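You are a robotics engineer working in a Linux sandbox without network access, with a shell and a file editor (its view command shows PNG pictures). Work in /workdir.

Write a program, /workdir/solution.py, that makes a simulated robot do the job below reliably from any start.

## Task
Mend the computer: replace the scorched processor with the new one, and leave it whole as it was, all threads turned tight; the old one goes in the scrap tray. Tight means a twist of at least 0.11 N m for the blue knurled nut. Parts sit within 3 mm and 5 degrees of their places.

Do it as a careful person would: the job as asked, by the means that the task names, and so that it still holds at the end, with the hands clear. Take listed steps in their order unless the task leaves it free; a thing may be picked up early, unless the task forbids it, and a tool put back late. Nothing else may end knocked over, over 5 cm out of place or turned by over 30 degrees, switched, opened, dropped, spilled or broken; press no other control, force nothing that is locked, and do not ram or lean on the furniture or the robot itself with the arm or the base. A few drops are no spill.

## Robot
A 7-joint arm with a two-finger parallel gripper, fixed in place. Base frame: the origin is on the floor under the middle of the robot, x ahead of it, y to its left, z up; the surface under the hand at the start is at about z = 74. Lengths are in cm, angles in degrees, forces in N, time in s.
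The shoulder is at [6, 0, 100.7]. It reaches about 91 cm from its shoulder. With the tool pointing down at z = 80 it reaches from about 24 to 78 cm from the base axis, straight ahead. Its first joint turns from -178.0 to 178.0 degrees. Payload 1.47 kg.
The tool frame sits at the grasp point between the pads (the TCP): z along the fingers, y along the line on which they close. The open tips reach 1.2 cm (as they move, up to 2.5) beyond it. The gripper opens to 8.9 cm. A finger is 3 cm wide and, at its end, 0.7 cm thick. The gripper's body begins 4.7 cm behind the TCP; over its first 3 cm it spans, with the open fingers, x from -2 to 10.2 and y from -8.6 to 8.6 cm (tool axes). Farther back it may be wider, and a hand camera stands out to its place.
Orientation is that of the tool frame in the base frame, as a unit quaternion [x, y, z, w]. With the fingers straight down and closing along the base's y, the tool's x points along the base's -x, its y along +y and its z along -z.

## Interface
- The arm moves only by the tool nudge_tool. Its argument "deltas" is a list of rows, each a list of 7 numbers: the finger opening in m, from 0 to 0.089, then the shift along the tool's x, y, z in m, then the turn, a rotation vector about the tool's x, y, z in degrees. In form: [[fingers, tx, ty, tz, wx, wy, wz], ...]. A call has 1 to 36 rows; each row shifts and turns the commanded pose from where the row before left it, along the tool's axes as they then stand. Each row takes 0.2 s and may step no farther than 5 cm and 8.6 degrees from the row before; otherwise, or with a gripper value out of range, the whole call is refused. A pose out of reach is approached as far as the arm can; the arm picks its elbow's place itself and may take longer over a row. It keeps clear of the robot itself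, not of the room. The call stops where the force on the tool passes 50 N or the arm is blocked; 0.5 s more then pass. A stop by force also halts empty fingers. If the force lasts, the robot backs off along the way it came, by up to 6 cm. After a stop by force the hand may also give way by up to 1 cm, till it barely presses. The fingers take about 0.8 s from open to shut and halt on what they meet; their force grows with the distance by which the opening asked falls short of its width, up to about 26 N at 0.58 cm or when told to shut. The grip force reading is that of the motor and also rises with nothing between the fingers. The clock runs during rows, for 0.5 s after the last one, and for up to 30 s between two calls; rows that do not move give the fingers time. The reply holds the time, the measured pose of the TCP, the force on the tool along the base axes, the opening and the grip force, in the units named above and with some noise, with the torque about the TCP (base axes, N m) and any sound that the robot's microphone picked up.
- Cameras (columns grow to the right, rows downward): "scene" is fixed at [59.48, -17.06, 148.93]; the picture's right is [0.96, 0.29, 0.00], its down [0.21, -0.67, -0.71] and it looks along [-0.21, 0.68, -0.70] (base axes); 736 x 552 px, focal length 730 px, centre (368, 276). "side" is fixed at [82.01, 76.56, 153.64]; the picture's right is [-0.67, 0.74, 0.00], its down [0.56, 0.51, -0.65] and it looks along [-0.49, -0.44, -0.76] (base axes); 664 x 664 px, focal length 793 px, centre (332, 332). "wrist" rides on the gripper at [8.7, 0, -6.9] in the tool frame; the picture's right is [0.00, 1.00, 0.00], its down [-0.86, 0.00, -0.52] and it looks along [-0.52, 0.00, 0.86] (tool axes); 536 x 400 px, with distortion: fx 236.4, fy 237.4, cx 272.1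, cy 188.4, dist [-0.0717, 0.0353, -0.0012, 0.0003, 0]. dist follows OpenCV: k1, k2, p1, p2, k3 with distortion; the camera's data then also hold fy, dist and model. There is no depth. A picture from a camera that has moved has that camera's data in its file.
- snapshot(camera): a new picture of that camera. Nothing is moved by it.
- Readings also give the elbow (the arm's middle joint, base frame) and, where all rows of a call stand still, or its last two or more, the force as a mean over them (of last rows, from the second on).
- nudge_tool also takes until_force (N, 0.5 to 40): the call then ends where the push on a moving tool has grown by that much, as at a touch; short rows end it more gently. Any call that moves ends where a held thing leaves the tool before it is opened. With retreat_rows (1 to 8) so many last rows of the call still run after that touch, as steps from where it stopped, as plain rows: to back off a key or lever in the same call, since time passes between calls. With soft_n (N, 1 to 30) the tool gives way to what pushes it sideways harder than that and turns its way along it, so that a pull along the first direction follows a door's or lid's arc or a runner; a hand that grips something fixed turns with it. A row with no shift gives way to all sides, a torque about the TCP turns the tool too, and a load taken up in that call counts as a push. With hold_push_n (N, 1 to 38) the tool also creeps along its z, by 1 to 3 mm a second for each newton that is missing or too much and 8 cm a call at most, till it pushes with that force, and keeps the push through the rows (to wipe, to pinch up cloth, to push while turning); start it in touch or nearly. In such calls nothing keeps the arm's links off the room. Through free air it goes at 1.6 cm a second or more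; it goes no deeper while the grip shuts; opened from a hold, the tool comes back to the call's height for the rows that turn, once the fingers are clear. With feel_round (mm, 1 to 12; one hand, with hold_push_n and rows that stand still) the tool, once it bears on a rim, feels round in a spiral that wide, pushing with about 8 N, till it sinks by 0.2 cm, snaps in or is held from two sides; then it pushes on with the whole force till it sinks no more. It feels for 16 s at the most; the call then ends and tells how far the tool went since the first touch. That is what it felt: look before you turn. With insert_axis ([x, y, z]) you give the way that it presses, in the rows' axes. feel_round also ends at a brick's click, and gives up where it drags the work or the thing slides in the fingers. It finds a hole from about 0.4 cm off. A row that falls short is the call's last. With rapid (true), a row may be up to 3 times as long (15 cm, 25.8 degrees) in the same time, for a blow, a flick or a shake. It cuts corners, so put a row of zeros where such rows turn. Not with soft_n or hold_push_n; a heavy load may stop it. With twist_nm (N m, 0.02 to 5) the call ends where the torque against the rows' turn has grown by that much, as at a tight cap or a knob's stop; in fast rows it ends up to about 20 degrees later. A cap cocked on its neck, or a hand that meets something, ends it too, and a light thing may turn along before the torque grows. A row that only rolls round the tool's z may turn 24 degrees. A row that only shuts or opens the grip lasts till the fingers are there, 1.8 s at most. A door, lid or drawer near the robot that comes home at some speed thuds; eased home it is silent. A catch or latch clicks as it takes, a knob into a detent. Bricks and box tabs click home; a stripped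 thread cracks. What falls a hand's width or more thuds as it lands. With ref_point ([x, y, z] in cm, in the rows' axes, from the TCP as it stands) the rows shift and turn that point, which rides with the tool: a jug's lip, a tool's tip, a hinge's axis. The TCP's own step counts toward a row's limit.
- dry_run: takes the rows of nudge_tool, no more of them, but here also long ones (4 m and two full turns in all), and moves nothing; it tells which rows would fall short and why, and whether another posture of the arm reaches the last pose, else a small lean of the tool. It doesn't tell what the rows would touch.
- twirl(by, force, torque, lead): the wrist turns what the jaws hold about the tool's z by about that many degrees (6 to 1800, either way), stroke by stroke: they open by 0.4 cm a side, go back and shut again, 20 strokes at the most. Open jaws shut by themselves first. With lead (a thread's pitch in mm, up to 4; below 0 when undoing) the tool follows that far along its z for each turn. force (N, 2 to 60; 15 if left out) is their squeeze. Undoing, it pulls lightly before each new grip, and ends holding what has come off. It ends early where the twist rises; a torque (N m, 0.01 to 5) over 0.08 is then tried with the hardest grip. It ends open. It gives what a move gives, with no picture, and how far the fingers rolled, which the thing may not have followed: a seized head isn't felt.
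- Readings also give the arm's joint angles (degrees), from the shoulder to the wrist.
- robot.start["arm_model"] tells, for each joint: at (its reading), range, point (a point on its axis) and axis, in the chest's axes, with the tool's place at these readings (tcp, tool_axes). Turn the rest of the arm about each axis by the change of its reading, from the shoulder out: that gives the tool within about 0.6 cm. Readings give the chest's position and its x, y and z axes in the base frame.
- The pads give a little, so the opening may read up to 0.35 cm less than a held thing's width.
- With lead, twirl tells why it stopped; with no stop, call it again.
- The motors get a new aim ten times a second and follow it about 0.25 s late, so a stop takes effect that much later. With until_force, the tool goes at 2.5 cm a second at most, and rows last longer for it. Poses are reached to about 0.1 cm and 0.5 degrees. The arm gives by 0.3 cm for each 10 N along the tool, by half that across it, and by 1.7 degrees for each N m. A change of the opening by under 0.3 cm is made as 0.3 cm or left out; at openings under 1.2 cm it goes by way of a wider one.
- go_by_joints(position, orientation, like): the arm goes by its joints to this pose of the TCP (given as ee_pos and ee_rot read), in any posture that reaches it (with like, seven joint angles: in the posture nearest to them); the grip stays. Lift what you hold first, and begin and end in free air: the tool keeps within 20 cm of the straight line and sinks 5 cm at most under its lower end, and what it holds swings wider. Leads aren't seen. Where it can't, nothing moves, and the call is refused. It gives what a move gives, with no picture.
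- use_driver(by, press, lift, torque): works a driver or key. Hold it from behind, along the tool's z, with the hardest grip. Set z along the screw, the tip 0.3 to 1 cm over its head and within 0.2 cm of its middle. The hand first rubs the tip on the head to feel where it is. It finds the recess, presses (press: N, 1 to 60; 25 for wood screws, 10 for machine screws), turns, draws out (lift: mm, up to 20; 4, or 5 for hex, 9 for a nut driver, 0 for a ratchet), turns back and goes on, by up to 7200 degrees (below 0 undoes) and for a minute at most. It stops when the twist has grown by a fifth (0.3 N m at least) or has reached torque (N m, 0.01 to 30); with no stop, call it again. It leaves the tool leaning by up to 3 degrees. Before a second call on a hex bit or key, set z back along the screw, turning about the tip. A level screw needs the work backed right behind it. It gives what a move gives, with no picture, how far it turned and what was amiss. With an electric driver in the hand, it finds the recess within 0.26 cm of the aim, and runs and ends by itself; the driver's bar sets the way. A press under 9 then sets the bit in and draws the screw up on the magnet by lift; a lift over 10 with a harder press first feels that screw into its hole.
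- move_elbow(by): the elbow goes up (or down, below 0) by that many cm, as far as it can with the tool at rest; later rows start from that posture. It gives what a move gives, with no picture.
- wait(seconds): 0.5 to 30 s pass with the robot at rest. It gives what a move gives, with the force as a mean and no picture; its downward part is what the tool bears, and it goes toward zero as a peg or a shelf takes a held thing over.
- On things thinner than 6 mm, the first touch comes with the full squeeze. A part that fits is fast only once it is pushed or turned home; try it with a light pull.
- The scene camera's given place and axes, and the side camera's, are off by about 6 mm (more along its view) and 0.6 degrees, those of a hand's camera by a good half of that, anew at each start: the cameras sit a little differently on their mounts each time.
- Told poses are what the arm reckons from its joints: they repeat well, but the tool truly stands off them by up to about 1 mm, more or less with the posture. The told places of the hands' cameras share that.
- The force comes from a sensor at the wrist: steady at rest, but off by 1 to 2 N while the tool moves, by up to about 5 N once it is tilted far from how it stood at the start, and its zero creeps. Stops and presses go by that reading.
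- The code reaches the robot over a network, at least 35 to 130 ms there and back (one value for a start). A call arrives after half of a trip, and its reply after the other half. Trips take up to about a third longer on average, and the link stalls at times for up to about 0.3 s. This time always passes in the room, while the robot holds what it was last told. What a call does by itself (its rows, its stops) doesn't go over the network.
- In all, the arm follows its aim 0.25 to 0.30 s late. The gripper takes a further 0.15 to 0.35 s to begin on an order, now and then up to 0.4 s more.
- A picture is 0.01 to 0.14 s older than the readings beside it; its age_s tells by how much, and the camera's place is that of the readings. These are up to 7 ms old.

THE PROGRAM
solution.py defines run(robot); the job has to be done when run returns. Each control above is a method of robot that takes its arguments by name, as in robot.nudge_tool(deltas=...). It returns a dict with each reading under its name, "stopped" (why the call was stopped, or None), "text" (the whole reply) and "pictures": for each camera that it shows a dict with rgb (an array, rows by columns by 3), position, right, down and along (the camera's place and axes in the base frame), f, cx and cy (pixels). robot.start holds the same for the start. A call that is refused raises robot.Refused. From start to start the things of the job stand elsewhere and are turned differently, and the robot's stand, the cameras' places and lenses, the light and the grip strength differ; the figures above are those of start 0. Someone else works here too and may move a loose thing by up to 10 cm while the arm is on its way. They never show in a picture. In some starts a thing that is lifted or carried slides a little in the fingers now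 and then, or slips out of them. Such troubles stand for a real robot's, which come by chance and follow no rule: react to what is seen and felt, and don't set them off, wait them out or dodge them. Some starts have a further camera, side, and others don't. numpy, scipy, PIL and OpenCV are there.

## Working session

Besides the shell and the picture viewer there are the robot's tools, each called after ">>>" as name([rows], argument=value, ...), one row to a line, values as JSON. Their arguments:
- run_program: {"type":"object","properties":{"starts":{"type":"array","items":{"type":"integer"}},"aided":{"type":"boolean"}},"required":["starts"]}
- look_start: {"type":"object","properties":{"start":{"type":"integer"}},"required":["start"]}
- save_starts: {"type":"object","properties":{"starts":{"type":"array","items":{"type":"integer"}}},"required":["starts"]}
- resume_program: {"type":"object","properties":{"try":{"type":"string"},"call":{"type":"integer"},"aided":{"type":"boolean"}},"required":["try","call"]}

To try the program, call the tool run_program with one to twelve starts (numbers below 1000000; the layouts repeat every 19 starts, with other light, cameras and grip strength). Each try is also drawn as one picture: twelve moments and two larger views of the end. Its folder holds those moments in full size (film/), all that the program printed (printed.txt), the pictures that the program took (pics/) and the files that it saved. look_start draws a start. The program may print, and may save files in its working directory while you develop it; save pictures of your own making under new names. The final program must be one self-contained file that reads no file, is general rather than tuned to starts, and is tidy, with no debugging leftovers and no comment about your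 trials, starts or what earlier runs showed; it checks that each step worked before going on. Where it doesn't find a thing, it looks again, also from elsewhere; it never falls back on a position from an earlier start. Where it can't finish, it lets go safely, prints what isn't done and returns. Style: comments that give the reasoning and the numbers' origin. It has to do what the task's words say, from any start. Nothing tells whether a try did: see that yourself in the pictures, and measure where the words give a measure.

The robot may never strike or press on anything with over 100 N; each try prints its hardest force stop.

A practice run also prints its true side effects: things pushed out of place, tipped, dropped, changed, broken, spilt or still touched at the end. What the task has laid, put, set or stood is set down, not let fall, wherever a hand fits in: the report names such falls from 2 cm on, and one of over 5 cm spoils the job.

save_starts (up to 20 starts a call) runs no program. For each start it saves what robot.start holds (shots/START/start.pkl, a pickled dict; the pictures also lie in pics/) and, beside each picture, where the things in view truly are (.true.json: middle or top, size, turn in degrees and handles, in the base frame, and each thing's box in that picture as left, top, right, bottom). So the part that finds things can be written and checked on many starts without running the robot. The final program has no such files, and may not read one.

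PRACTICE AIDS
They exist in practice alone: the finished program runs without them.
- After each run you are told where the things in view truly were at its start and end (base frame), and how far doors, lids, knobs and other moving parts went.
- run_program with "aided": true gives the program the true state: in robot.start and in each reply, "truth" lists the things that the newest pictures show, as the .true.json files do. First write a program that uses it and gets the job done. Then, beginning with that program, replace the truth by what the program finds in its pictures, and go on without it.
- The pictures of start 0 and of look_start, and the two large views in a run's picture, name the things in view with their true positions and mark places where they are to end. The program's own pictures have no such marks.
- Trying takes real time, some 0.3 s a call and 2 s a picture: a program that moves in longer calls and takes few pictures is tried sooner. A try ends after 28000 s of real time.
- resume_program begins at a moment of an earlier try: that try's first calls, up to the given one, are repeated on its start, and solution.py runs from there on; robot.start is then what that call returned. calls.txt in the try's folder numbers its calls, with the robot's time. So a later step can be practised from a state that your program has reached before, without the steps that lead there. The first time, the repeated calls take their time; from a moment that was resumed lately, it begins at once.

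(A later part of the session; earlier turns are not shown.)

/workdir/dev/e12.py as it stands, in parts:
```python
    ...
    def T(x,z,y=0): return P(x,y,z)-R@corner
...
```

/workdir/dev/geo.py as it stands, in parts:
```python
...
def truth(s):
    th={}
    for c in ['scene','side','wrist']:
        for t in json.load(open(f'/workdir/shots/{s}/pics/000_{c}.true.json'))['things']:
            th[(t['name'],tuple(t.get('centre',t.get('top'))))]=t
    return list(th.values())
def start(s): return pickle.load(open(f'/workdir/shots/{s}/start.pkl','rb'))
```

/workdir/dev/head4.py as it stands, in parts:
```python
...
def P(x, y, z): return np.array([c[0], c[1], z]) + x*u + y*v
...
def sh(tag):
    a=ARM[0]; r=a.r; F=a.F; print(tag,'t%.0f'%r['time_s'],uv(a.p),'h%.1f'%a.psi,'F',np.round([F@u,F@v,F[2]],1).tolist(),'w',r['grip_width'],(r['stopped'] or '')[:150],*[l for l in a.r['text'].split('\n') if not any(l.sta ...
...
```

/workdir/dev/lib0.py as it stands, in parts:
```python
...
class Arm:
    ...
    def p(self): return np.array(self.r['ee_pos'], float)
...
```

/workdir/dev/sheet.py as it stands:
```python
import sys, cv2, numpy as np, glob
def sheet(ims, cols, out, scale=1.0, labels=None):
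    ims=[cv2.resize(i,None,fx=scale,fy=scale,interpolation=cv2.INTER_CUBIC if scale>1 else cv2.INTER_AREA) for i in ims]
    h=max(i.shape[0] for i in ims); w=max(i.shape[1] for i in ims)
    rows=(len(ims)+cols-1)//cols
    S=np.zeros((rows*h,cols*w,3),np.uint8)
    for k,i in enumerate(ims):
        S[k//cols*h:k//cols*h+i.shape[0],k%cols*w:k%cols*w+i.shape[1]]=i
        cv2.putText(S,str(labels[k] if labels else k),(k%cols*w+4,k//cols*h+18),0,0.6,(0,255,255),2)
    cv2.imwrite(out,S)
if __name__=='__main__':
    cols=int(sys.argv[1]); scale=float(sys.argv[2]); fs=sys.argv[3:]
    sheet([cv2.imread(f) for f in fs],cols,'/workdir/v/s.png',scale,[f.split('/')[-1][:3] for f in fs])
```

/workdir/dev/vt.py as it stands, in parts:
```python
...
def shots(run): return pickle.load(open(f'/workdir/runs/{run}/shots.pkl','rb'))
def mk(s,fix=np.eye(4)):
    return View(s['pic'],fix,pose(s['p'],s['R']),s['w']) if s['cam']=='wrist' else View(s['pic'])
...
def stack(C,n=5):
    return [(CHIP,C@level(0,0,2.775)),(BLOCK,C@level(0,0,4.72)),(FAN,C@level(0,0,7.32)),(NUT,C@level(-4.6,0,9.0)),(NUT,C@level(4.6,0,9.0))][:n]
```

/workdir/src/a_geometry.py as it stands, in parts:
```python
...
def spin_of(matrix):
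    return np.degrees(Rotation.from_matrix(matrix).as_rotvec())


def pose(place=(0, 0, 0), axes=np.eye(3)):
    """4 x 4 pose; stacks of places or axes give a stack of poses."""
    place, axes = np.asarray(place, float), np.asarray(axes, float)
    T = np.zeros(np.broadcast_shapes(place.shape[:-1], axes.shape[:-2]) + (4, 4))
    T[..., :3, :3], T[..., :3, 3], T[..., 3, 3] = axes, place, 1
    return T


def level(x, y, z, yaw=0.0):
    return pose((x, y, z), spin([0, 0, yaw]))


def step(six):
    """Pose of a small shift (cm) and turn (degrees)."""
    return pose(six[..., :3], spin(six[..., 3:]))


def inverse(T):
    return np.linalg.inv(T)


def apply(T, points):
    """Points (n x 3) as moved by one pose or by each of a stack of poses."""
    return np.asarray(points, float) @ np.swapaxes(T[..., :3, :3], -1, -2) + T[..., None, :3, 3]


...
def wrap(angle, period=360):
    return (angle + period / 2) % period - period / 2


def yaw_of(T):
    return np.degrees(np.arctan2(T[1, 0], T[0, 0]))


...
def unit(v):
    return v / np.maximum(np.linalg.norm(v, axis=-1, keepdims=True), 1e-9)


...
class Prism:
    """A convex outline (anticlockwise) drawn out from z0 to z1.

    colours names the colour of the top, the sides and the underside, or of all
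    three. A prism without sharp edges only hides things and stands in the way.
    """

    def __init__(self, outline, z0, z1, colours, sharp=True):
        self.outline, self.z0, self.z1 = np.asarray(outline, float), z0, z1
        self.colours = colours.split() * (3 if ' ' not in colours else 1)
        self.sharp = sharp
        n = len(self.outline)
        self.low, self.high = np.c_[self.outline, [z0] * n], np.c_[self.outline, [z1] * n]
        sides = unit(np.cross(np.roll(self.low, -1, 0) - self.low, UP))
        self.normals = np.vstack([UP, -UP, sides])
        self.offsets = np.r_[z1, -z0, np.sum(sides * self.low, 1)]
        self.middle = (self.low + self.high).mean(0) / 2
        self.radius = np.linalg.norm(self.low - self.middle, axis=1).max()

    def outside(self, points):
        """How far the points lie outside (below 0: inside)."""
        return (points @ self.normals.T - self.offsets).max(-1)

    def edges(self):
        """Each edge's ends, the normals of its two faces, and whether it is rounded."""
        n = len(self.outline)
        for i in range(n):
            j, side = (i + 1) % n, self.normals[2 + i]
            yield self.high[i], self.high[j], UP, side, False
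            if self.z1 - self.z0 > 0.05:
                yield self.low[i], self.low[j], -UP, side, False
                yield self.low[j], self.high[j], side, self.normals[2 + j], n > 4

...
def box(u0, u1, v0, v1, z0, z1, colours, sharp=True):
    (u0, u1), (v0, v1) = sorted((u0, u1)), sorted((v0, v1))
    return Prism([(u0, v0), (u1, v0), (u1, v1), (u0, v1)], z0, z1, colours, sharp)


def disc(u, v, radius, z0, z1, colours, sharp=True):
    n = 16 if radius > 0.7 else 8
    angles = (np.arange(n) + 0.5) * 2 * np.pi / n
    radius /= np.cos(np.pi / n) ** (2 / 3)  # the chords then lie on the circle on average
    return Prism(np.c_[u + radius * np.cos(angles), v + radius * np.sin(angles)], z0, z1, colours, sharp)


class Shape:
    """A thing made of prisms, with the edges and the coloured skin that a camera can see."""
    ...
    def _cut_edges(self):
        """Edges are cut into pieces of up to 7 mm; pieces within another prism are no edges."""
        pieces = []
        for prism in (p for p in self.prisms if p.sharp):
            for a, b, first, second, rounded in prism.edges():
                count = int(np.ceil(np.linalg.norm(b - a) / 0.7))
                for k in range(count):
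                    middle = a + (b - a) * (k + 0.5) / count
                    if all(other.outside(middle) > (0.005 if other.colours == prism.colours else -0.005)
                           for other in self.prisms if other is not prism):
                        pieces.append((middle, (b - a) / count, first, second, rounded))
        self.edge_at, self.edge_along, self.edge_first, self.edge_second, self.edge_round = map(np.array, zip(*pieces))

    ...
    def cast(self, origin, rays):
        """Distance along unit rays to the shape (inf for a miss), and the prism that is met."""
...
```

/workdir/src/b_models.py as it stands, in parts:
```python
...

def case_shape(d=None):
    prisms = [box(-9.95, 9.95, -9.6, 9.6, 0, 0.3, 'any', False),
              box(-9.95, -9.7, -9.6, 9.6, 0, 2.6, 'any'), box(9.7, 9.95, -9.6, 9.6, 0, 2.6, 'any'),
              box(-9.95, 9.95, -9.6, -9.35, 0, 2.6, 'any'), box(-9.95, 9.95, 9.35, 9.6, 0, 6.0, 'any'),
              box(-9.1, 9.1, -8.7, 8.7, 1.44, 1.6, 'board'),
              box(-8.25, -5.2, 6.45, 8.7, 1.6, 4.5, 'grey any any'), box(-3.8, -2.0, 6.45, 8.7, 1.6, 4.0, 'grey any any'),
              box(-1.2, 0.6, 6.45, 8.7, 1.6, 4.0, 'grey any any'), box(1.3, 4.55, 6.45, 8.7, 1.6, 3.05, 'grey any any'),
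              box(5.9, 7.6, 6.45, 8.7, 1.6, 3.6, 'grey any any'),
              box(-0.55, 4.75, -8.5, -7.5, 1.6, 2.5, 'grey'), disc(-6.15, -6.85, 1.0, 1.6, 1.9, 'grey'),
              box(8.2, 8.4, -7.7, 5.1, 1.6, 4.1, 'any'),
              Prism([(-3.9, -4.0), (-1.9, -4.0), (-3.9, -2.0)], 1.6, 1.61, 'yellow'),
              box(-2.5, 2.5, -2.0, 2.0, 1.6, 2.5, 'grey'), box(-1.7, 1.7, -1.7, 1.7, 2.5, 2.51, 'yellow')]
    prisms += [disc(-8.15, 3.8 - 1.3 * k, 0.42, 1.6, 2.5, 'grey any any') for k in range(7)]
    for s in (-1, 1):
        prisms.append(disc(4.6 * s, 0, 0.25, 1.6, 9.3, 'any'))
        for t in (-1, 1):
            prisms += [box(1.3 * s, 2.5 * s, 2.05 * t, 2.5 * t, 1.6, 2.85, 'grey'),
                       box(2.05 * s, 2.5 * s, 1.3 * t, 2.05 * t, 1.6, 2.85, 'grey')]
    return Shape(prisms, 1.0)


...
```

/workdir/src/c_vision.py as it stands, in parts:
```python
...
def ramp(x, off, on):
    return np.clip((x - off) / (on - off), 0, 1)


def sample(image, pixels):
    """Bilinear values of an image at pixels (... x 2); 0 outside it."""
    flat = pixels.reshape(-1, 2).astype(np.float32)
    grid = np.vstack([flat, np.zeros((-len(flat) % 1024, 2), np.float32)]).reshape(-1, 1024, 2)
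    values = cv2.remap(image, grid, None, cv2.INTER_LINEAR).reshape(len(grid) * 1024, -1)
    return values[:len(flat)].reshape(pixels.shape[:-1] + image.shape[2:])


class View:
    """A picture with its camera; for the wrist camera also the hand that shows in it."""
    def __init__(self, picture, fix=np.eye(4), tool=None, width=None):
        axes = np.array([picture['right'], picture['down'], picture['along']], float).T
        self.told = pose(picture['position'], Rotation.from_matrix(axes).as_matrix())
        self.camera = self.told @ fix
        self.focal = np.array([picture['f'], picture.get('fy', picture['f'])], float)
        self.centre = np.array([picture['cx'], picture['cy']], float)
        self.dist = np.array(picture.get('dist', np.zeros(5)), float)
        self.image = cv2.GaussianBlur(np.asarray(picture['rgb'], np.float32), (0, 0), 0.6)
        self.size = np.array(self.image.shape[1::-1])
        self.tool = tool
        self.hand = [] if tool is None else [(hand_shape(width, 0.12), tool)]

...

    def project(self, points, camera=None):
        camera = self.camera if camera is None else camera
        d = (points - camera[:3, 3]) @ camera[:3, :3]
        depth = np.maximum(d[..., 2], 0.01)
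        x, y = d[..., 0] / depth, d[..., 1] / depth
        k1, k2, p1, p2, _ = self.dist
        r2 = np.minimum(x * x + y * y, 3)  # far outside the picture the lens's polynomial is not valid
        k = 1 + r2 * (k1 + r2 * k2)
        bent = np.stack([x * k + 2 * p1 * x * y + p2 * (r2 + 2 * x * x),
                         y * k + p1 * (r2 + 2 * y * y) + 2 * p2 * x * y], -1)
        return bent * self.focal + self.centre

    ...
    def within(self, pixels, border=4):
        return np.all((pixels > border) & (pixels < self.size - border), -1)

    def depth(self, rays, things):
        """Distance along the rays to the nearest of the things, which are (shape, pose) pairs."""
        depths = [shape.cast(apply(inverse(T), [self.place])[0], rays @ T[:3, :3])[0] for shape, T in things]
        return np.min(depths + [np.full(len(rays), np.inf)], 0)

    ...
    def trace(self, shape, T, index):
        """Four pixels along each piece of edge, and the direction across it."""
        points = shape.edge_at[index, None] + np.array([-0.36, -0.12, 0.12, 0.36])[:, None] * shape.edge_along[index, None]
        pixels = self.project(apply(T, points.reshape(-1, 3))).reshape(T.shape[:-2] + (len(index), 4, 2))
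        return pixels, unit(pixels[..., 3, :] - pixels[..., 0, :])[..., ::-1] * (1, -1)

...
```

View /workdir/v/s.png

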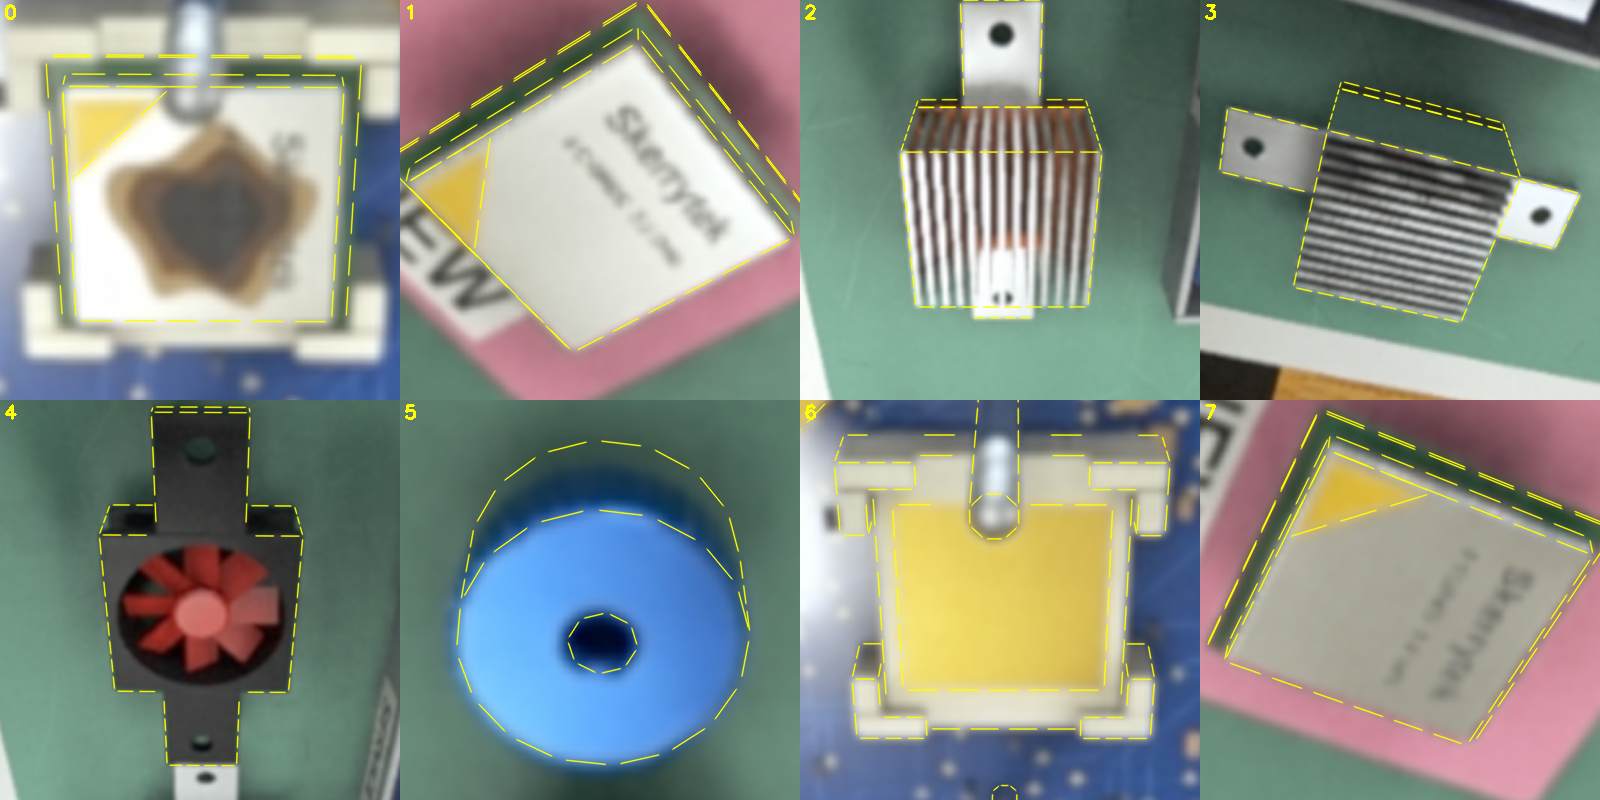

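```bash
cd /workdir/src; python - <<'EOF'
s=open('a_geometry.py').read()
s=s.replace("""    three. A prism without sharp edges only hides things and stands in the way.
""","""    three. sharp tells which of its edges show well in a picture: 'all', 'top' or 'none'.
""")
s=s.replace("colours, sharp=True)","colours, sharp='all')")
s=s.replace("""        n = len(self.outline)
        for i in range(n):
            j, side""","""        n = len(self.outline)
        for i in range(n if self.sharp != 'none' else 0):
            j, side""")
s=s.replace("""            if self.z1 - self.z0 > 0.05:
                yield self.low[i]""","""            if self.sharp == 'all':
                yield self.low[i]""")
s=s.replace("for prism in (p for p in self.prisms if p.sharp):","for prism in self.prisms:")
open('a_geometry.py','w').write(s)
s=open('b_models.py').read()
s=s[:s.index('def case_shape')]+'''def case_shape():
    """Origin on the table under the socket; u runs along the studs, v toward the ports."""
    prisms = [box(-10, 10, -9.55, 9.55, 0, 0.3, 'any', 'none'), box(-9.2, 9.2, -8.7, 8.7, 1.44, 1.6, 'board', 'none'),
              box(-10, 10, -9.55, -9.3, 0, 2.6, 'any', 'none'), box(-10, 10, 9.3, 9.55, 0, 6.0, 'any', 'none'),
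              box(8.3, 8.55, -7.7, 5.3, 1.6, 4.0, 'any', 'none'),  # memory
              box(-0.58, 4.58, -8.35, -7.47, 1.6, 2.5, 'grey', 'top'),  # power plug
              disc(-6.21, -6.81, 0.93, 1.6, 1.88, 'grey any any', 'top'),  # coin cell
              Prism([(-3.9, -3.93), (-1.84, -3.93), (-3.9, -1.87)], 1.6, 1.61, 'yellow', 'top'),
              box(-2.5, 2.5, -2, 2, 1.6, 2.44, 'grey', 'none'), box(-1.7, 1.7, -1.7, 1.7, 2.44, 2.45, 'yellow', 'top')]
    prisms += [box(u0, u1, 6.5, 8.67, 1.6, top, 'grey any any', 'top') for u0, u1, top in  # ports
               ((-8.3, -5.3, 4.5), (-3.9, -2.1, 3.9), (-1.3, 0.5, 3.9), (1.22, 4.4, 2.9), (5.8, 7.4, 3.5))]
    prisms += [disc(-8.2, 3.8 - 1.3 * k, 0.4, 1.6, 2.5, 'any', 'top') for k in range(7)]  # capacitors
    for s in (-1, 1):
        prisms += [box(9.72 * s, 10 * s, -9.55, 9.55, 0, 2.6, 'any', 'none'), disc(4.6 * s, 0, 0.25, 1.6, 9.3, 'any', 'none')]
        for t in (-1, 1):  # the socket's corner posts
            prisms += [box(1.3 * s, 2.5 * s, 2.06 * t, 2.5 * t, 1.6, 2.75, 'grey', 'top'),
                       box(2.06 * s, 2.5 * s, 1.3 * t, 2.06 * t, 1.6, 2.75, 'grey', 'top')]
    return Shape(prisms, 1.0)


def tray_shape():
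    prisms = [box(-6.3, 6.3, -4.8, 4.8, 0, 0.4, 'red', 'none')]
    for s in (-1, 1):
        prisms += [box(5.9 * s, 6.5 * s, -4.6, 4.6, 0, 2.5, 'red'), box(-6.1, 6.1, 4.4 * s, 5 * s, 0, 2.5, 'red')]
    return Shape(prisms, 1.0)


CASE, TRAY = case_shape(), tray_shape()
CARRIER = Shape([box(-4.25, 4.25, -4.25, 4.25, 0, 0.4, 'pink'), box(-1.4, 1.4, -1.4, 1.4, 0.4, 1.8, 'any', 'none')], 0.8)
NUT = Shape([disc(0, 0, 1.29, -0.2, 0.73, 'nut'), disc(0, 0, 0.7, -0.75, -0.2, 'nut'),
             disc(0, 0, 0.31, -0.76, 0.74, 'any')], 0.4)
FAN = Shape([box(-2.48, 2.48, -2.48, 2.48, -0.9, 0.89, 'dark'), box(-5.48, 5.48, -1.08, 1.08, 0.5, 0.89, 'dark'),
             disc(0, 0, 2.1, 0.89, 0.9, 'blades', 'none')], 0.6)
BLOCK = Shape([box(-2.5, 2.5, -2.5, 2.5, -1.69, 1.72, 'fins any any'), box(-2.49, 2.49, -2.49, 2.49, -1.7, -1.69, 'copper', 'none'),
               box(-5.51, 5.51, -1.09, 1.09, -1.4, -1.15, 'grey')], 0.6)
CHIP = Shape([box(-2, 2, -2, 2, -0.275, -0.2, 'chip', 'top'), box(-1.77, 1.77, -1.77, 1.77, -0.2, 0.15, 'grey any any', 'top'),
              Prism([(-1.76, -1.76), (-0.41, -1.76), (-1.76, -0.41)], 0.15, 0.16, 'yellow', 'top')], 0.4)
'''
open('b_models.py','w').write(s)
EOF
cd ../dev; cat > cs.py <<'EOF'
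from vt import *
D,FIX,F=pickle.load(open('dims.pkl','rb'))
def pts(v,sh,T,col,others):
    m=(sh.skin_colour==col); P=apply(T,sh.skin_at[m]); N=sh.skin_normal[m]@T[:3,:3].T; w=P-v.place
    ok=(np.sum(unit(w)*N,1)<-.3)&(v.depth(unit(w),others+[(sh,T)]+v.hand)>np.linalg.norm(w,axis=1)-.05)&v.within(v.project(P))
    return sample(v.image,v.project(P[ok])) if ok.any() else np.zeros((0,3))
for r in sorted(glob.glob('/workdir/runs/008*'))+['/011_start4','/009_start0']:
    r=r.split('/')[-1]; s=int(r.split('start')[1]); C=F[('case',r)]; out={'board':[],'nut':[],'dark':[],'grey':[]}
    for x in shots(r):
        if x['tag'] in('c0','c1','c2'):
            v=mk(x,step(FIX[s])); th=stack(C)+[(CASE,C)]
            out['board'].append(pts(v,CASE,C,'board',th)); out['grey'].append(pts(v,CASE,C,'grey',th)); out['dark'].append(pts(v,*th[2],'dark',th)); out['nut']+=[pts(v,*th[k],'nut',th) for k in(3,4)]
    o=''
    for k in('board','nut'):
        c=np.vstack(out[k]); c=c[c[:,2]-c[:,0]>20]; h=(c[:,1]-c[:,0])/(c[:,2]-c[:,0]); o+=' %s h %s'%(k,np.percentile(h,[5,25,50,75,95]).round(2))
    c=np.log(np.vstack(out['grey'])+10); 
    print(s,o,'dark',np.percentile(np.vstack(out['dark']).max(1),[50,85]).round(),'cast',np.median(c[:,[0,2]]-c[:,[1]],0).round(2))
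EOF
python cs.py
```

```text
1  board h [0.18 0.24 0.27 0.29 0.32] nut h [0.28 0.32 0.34 0.36 0.48] dark [26. 45.] cast [ 0.01 -0.04]
10  board h [0.19 0.24 0.27 0.29 0.33] nut h [0.26 0.33 0.35 0.38 0.43] dark [25. 40.] cast [ 0.06 -0.09]
12  board h [0.13 0.24 0.28 0.31 0.35] nut h [0.28 0.34 0.35 0.37 0.55] dark [29. 48.] cast [ 0.05 -0.09]
13  board h [0.2  0.28 0.31 0.33 0.36] nut h [0.29 0.35 0.36 0.38 0.48] dark [28. 41.] cast [ 0.01 -0.09]
16  board h [0.24 0.26 0.27 0.29 0.32] nut h [0.23 0.31 0.32 0.38 0.45] dark [30. 45.] cast [-0.01  0.  ]
17  board h [0.14 0.23 0.26 0.28 0.31] nut h [0.24 0.31 0.33 0.36 0.47] dark [30. 45.] cast [ 0.01 -0.02]
2  board h [0.25 0.27 0.29 0.31 0.34] nut h [0.27 0.34 0.36 0.37 0.47] dark [18. 34.] cast [ 0.02 -0.08]
5  board h [0.2  0.23 0.25 0.27 0.29] nut h [0.24 0.29 0.31 0.33 0.38] dark [22. 33.] cast [-0.02  0.03]
6  board h [0.16 0.24 0.27 0.29 0.32] nut h [0.24 0.32 0.34 0.36 0.42] dark [23. 38.] cast [ 0.04 -0.06]
7  board h [0.2  0.24 0.28 0.3  0.34] nut h [0.26 0.34 0.35 0.37 0.45] dark [22. 42.] cast [ 0.06 -0.09]
8  board h [0.19 0.24 0.26 0.28 0.31] nut h [0.24 0.31 0.33 0.34 0.41] dark [16. 26.] cast [ 0.01 -0.02]
9  board h [0.15 0.22 0.26 0.28 0.3 ] nut h [0.24 0.31 0.33 0.35 0.43] dark [21. 32.] cast [ 0.05 -0.05]
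4  board h [0.25 0.28 0.3  0.31 0.34] nut h [0.25 0.33 0.34 0.37 0.45] dark [24. 40.] cast [-0.02 -0.02]
0  board h [0.16 0.22 0.25 0.27 0.3 ] nut h [0.26 0.31 0.33 0.35 0.51] dark [22. 37.] cast [ 0.01 -0.02]
```

```bash
cd /workdir/src; cat > d_search.py <<'EOF'


# ---------------------------------------------------------------- finding things

def colour_layers(image):
    """How well each pixel fits each colour of the job, from 0 to 1.

    Colours are told by the log ratios of red and blue to green, which shade leaves nearly alone. The limits
    lie between the ranges that the materials show under warm and cool, dim and bright light.
    """
    logs = np.log(image + 10)
    red, blue, bright = logs[..., 0] - logs[..., 1], logs[..., 2] - logs[..., 1], image.max(2)
    green = ramp(red, -0.12, -0.24) * ramp(blue, 0.15, 0.02)
    bluish = ramp(blue, 0.12, 0.3) * ramp(red, 0.05, -0.05)
    mat_level = np.median(np.append(bright[(green > 0.9) & (bright > 40)], 100))
    # The nut's blue is greener than the board's by a third, and the board is the commonest blue.
    hue = -red / np.maximum(blue, 0.1)
    hue /= np.clip(np.median(np.append(hue[(blue > 0.4) & (bright > 50)], 0.65)), 0.5, 0.75)
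    neutral = ramp(np.abs(red - 0.02), 0.22, 0.12) * ramp(np.abs(blue + 0.05), 0.3, 0.18)
    grey = cv2.cvtColor(image, cv2.COLOR_RGB2GRAY)
    ribbed = cv2.GaussianBlur(np.abs(grey - cv2.GaussianBlur(grey, (0, 0), 2)), (0, 0), 2) / mat_level
    layers = {'mat': green * ramp(bright / mat_level, 0.4, 0.6),
              'chip': green * ramp(bright / mat_level, 0.8, 0.55),
              'nut': bluish * ramp(hue, 1.15, 1.35),
              'board': bluish * ramp(hue, 1.35, 1.15),
              'red': ramp(red, 0.45, 0.7) * ramp(blue, -0.5, -0.3),
              'pink': ramp(red, 0.2, 0.35) * ramp(red, 0.85, 0.7) * ramp(blue, -0.1, 0.0),
              'yellow': ramp(blue, -0.3, -0.5) * ramp(red, 0.55, 0.4),
              'copper': ramp(blue, -0.25, -0.45) * ramp(red, 0.25, 0.4),
              'dark': ramp(bright / mat_level, 0.55, 0.35) * ramp(blue, 0.45, 0.25) * ramp(red, -0.35, -0.15),
              'grey': neutral * ramp(bright / mat_level, 0.3, 0.5),
              'fins': ramp(ribbed, 0.03, 0.08) * (1 - np.maximum(green, ramp(blue, 0.35, 0.5)))}
    layers['blades'] = np.maximum(layers['red'], 0.5 * layers['dark'])
    return layers


class Evidence:
    """What a picture says for a shape being here or there, given the other things known to be in it."""

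    def __init__(self, view, shape, others):
        self.view, self.shape, self.others = view, shape, list(others)
        if view.layers is None:
            view.layers = colour_layers(view.image)
        layers = view.layers
        self.depth, behind = self._backdrop()
        explained = sum(layers[name] * (behind == name) for name in layers)
        names, self.kind = np.unique(shape.skin_colour, return_inverse=True)
        maps = []
        for name in names:
            if name == 'any':  # mirroring metal has no colour of its own: it merely hides what is behind it
                maps.append(0.4 * (1 - 2 * explained) * (behind != 'any'))
            else:  # a colour that the backdrop may have as well counts less
                usual = (behind == name) | ((behind == 'any') & (name in ('grey', 'dark', 'fins', 'chip')))
                maps.append(layers[name] * np.where(usual, 0.3, 1) - (1 - layers[name]) * (0.3 + 0.7 * explained))
        self.maps = np.array(maps, np.float32)
        self.maps[:, [0, -1]] = self.maps[:, :, [0, -1]] = 0  # all beyond the picture is clipped onto its rim

    def _backdrop(self):
        """Depth and colour of the known things at each pixel, cast at every third."""
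        view = self.view
        grid = np.stack(np.meshgrid(*(np.arange(1, n + 2, 3.0) for n in view.size)), -1)
        rays = view.rays(grid)
        depth, colour = np.full(len(rays), np.inf), np.full(len(rays), 'any', 'U6')
        for shape, T in self.others + view.hand:
            origin, local = apply(inverse(T), [view.place])[0], rays @ T[:3, :3]
            d, met = shape.cast(origin, local)
            near = np.flatnonzero(d < depth)
            top = origin[2] + d[near] * local[near, 2] > np.array([p.z1 for p in shape.prisms])[met[near]] - 1e-3
            depth[near], colour[near] = d[near], np.array([p.colours for p in shape.prisms])[met[near], np.where(top, 0, 1)]
        return (a.reshape(grid.shape[:2]).repeat(3, 0).repeat(3, 1)[:view.size[1], :view.size[0]] for a in (depth, colour))

    def at(self, points, kind):
        """The evidence at points, and whether nothing known hides them."""
        x, y = np.moveaxis(np.clip(np.rint(self.view.project(points)), 0, self.view.size - 1).astype(int), -1, 0)
        return self.maps[kind, y, x], np.linalg.norm(points - self.view.place, axis=-1) < self.depth[y, x] + 0.5

    def colour(self, poses):
        """Evidence summed over the pixels that each pose would cover, in units of the shape's usual outline."""
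        points = apply(poses, self.shape.skin_at)
        way = self.view.place - points
        distance = np.linalg.norm(way, axis=-1)
        facing = np.sum(way * (self.shape.skin_normal @ np.swapaxes(poses[..., :3, :3], -1, -2)), -1) / distance
        values, seen = self.at(points, self.kind)
        area = np.maximum(facing, 0) * self.shape.skin_area * (distance.mean() / distance) ** 2
        return np.sum(area * values * seen, -1) / (0.3 * self.shape.skin_area.sum())

    def outline(self, poses, index, blur):
        """Mean contrast across the given pieces of edge, from 0 to 1, for each pose."""
        if not len(index):
            return np.zeros(len(poses))
        pixels, across = self.view.trace(self.shape, poses, index)
        image = self.view.blurred(blur)
        side = blur * across[..., None, :]
        contrast = np.linalg.norm((sample(image, pixels + side) - sample(image, pixels - side)).mean(-2), axis=-1)
        return np.sum(contrast / (contrast + 30), -1) / max(len(index), 12)


def rate(evidence, T):
    """Colour and outline scores of one pose, as means over the pictures."""
    return np.mean([(e.colour(T[None])[0], e.outline(T[None], e.view.edges(e.shape, T, e.others), 1)[0]) for e in evidence], 0)


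def climb(evidence, T, spread, rounds=9, count=120):
    """Search round a pose by drawing poses and closing in on the best; colour leads at first, edges at the end."""
    rng = np.random.default_rng(0)
    spread = np.asarray(spread, float)
    mean, shape = np.zeros(6), np.eye(6)
    for k in range(rounds):
        if k % 3 == 0:
            index = [e.view.edges(e.shape, T @ step(mean * spread), e.others) for e in evidence]
        q = mean + rng.standard_normal((count, 6)) @ np.linalg.cholesky(shape).T
        q[0] = mean
        poses = T @ step(q * spread)
        blur = 2 if k < rounds // 2 else 1
        score = sum(e.colour(poses) + 1.5 * e.outline(poses, i, blur) for e, i in zip(evidence, index)) / len(evidence)
        best = q[np.argsort(0.003 * np.sum((q * (spread > 0)) ** 2, 1) - score)[:count // 8]]
        shape = 0.3 * shape + 0.7 * (best - mean).T @ (best - mean) / len(best) * 0.8
        mean = best.mean(0)
    return T @ step(mean * spread)


def likely_places(evidence, places, count):
    """The few of many places round which the shape's colours gather best, whichever way it is turned."""
    shape = evidence[0].shape
    core = min(np.ptp(shape.corners, axis=0)[:2]) / 2
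    angles = np.radians(np.arange(0, 360, 45))
    ring = np.c_[np.cos(angles), np.sin(angles), 0 * angles]
    inner, outer = np.vstack([0.3 * core * ring[::2], 0.75 * core * ring]), (1.5 * core + 0.5) * ring
    score = 0
    for e in evidence:
        for offsets, weight in ((inner, 1), (outer, -0.6)):
            values, seen = e.at(places[:, None] + offsets, slice(None))
            score = score + weight * np.mean(np.maximum(values.max(0), 0) * seen, 1)
    chosen = []
    for _ in range(count):
        chosen.append(places[np.argmax(score)])
        score[np.linalg.norm((places - chosen[-1])[:, :2], axis=1) < max(core, 1.5)] = -np.inf
    return chosen


def hunt(evidence, places, turns, spread, candidates=4, keep=6):
    """Best poses of a shape anywhere among the places, at any of the turns (poses about the origin)."""
    rng = np.random.default_rng(0)
    poses = []
    for place in likely_places(evidence, places, candidates):
        tries = np.repeat(turns, max(1, 600 // len(turns)), 0)
        poses.append(pose(place) @ tries @ step(rng.standard_normal((len(tries), 6)) * spread))
    poses = np.concatenate(poses)
    score = sum(np.concatenate([e.colour(some) for some in np.array_split(poses, 8)]) for e in evidence)
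    found = []
    for _ in range(keep):  # each start differs from the others by 2 cm or 40 degrees
        T = poses[np.argmax(score)]
        score[(np.linalg.norm(poses[:, :3, 3] - T[:3, 3], axis=1) < 2)
              & (np.linalg.norm(spin_of(T[:3, :3].T @ poses[:, :3, :3]), axis=1) < 40)] = -np.inf
        found.append(climb(evidence, T, spread))
    return sorted(found, key=lambda T: -rate(evidence, T) @ (1, 1.5))
EOF
python - <<'EOF'
s=open('c_vision.py').read()
s=s.replace("""        self.tool = tool
""","""        self.layers, self.soft = None, {1: self.image}
        self.tool = tool
""")
s=s.replace("""    def project(self""","""    def blurred(self, blur):
        if blur not in self.soft:
            self.soft[blur] = cv2.GaussianBlur(self.image, (0, 0), 0.7 * blur)
        return self.soft[blur]

    def project(self""")
open('c_vision.py','w').write(s)
s=open('a_geometry.py').read()
s=s.replace("""    def outside(self, points):""","""    def moved(self, u, z):
        return Prism(self.outline + (u, 0), self.z0 + z, self.z1 + z, ' '.join(self.colours), self.sharp)

    def outside(self, points):""")
open('a_geometry.py','w').write(s)
s=open('b_models.py').read()
s+='''
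# Where the parts' middles sit in the case.
CHIP_SEAT, BLOCK_SEAT, FAN_SEAT = level(0, 0, 2.76), level(0, 0, 4.72), level(0, 0, 7.32)
NUT_SEATS = level(-4.6, 0, 9.0), level(4.6, 0, 9.0)
COMPUTER = Shape(CASE.prisms + [prism.moved(seat[0, 3], seat[2, 3]) for shape, seat in
                                ((BLOCK, BLOCK_SEAT), (FAN, FAN_SEAT), (NUT, NUT_SEATS[0]), (NUT, NUT_SEATS[1]))
                                for prism in shape.prisms], 1.3)
'''
open('b_models.py','w').write(s)
EOF
cd ../dev; sed -i 's/level(0,0,2.775)/CHIP_SEAT/' vt.py; cat > t5.py <<'EOF'
from vt import *
import time,geo
print(len(COMPUTER.skin_at),len(COMPUTER.edge_at),[len(s.skin_at) for s in (NUT,FAN,BLOCK,CHIP,TRAY,CARRIER)])
g=np.array([(x,y,76.5) for x in np.arange(-30,90,1.5) for y in np.arange(-85,85,1.5) if 20<np.hypot(x,y)<85])
turns=np.array([level(0,0,-2.5,y) for y in range(0,360,10)])
for s in range(19):
    st=geo.start(s); t=[x for x in geo.truth(s) if x['name']=='processor fan'][0]; t0=time.time()
    ev=[Evidence(View(st['pictures']['scene']),COMPUTER,[])]
    R=hunt(ev,g,turns,[1,1,0.3,0,0,4])
    print(s,[(np.round(T[:2,3]-t['centre'][:2],1).tolist(),round(wrap(yaw_of(T)-t['yaw'])),rate(ev,T).round(2).tolist()) for T in R[:2]],'%.1f'%(time.time()-t0))
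EOF
python t5.py
```

```text
1909 657 [108, 337, 428, 293, 528, 310]
0 [([0.2, 0.4], 0, [0.13, 0.69]), ([0.4, -0.3], 179, [0.12, 0.42])] 3.0
1 [([0.3, 0.1], 0, [0.11, 0.63]), ([0.1, -0.6], 0, [0.11, 0.6])] 2.7
2 [([0.2, -0.8], 0, [0.09, 0.74]), ([0.2, -0.8], 0, [0.09, 0.74])] 2.7
3 [([0.3, 0.6], 1, [0.17, 0.73]), ([0.5, 0.5], 180, [0.13, 0.46])] 2.6
4 [([-0.4, -1.3], 1, [0.1, 0.58]), ([-0.4, -1.3], 1, [0.1, 0.58])] 2.6
5 [([-0.1, 0.7], 0, [0.08, 0.68]), ([0.0, 0.8], 0, [0.08, 0.68])] 2.6
6 [([-0.9, -0.9], 0, [0.15, 0.67]), ([-0.2, -1.0], 0, [0.15, 0.65])] 2.6
7 [([21.7, -55.6], -158, [-0.06, 0.15]), ([21.2, -58.2], -91, [-0.06, 0.15])] 2.5
8 [([25.3, -31.1], -15, [-0.05, 0.26]), ([26.9, -32.0], -105, [-0.05, 0.23])] 2.6
9 [([-0.3, 0.2], -1, [0.09, 0.69]), ([-0.6, 0.8], 0, [0.08, 0.69])] 2.6
10 [([-0.8, 0.5], 0, [0.03, 0.7]), ([-1.5, 1.1], 5, [0.01, 0.49])] 2.6
11 [([0.1, -0.5], -1, [0.08, 0.65]), ([-0.6, 0.9], 174, [0.05, 0.41])] 2.6
12 [([-1.2, -0.7], -1, [0.14, 0.67]), ([-1.2, -0.7], 178, [0.11, 0.48])] 2.7
13 [([-10.4, -51.2], 136, [-0.06, 0.2]), ([-6.3, -52.9], -12, [-0.06, 0.21])] 2.5
14 [([-0.8, -0.2], 0, [0.13, 0.67]), ([-0.8, -0.2], 0, [0.12, 0.67])] 2.6
15 [([-0.4, 0.0], 0, [0.15, 0.73]), ([-0.5, 0.2], 0, [0.15, 0.72])] 2.6
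16 [([1.2, -0.7], 0, [0.12, 0.68]), ([1.3, -0.5], -180, [0.09, 0.48])] 2.6
17 [([0.8, -0.2], 0, [0.19, 0.65]), ([0.7, -0.2], 180, [0.16, 0.45])] 2.7
18 [([0.9, -0.3], -1, [0.18, 0.75]), ([0.7, -0.3], 179, [0.14, 0.56])] 2.7
```

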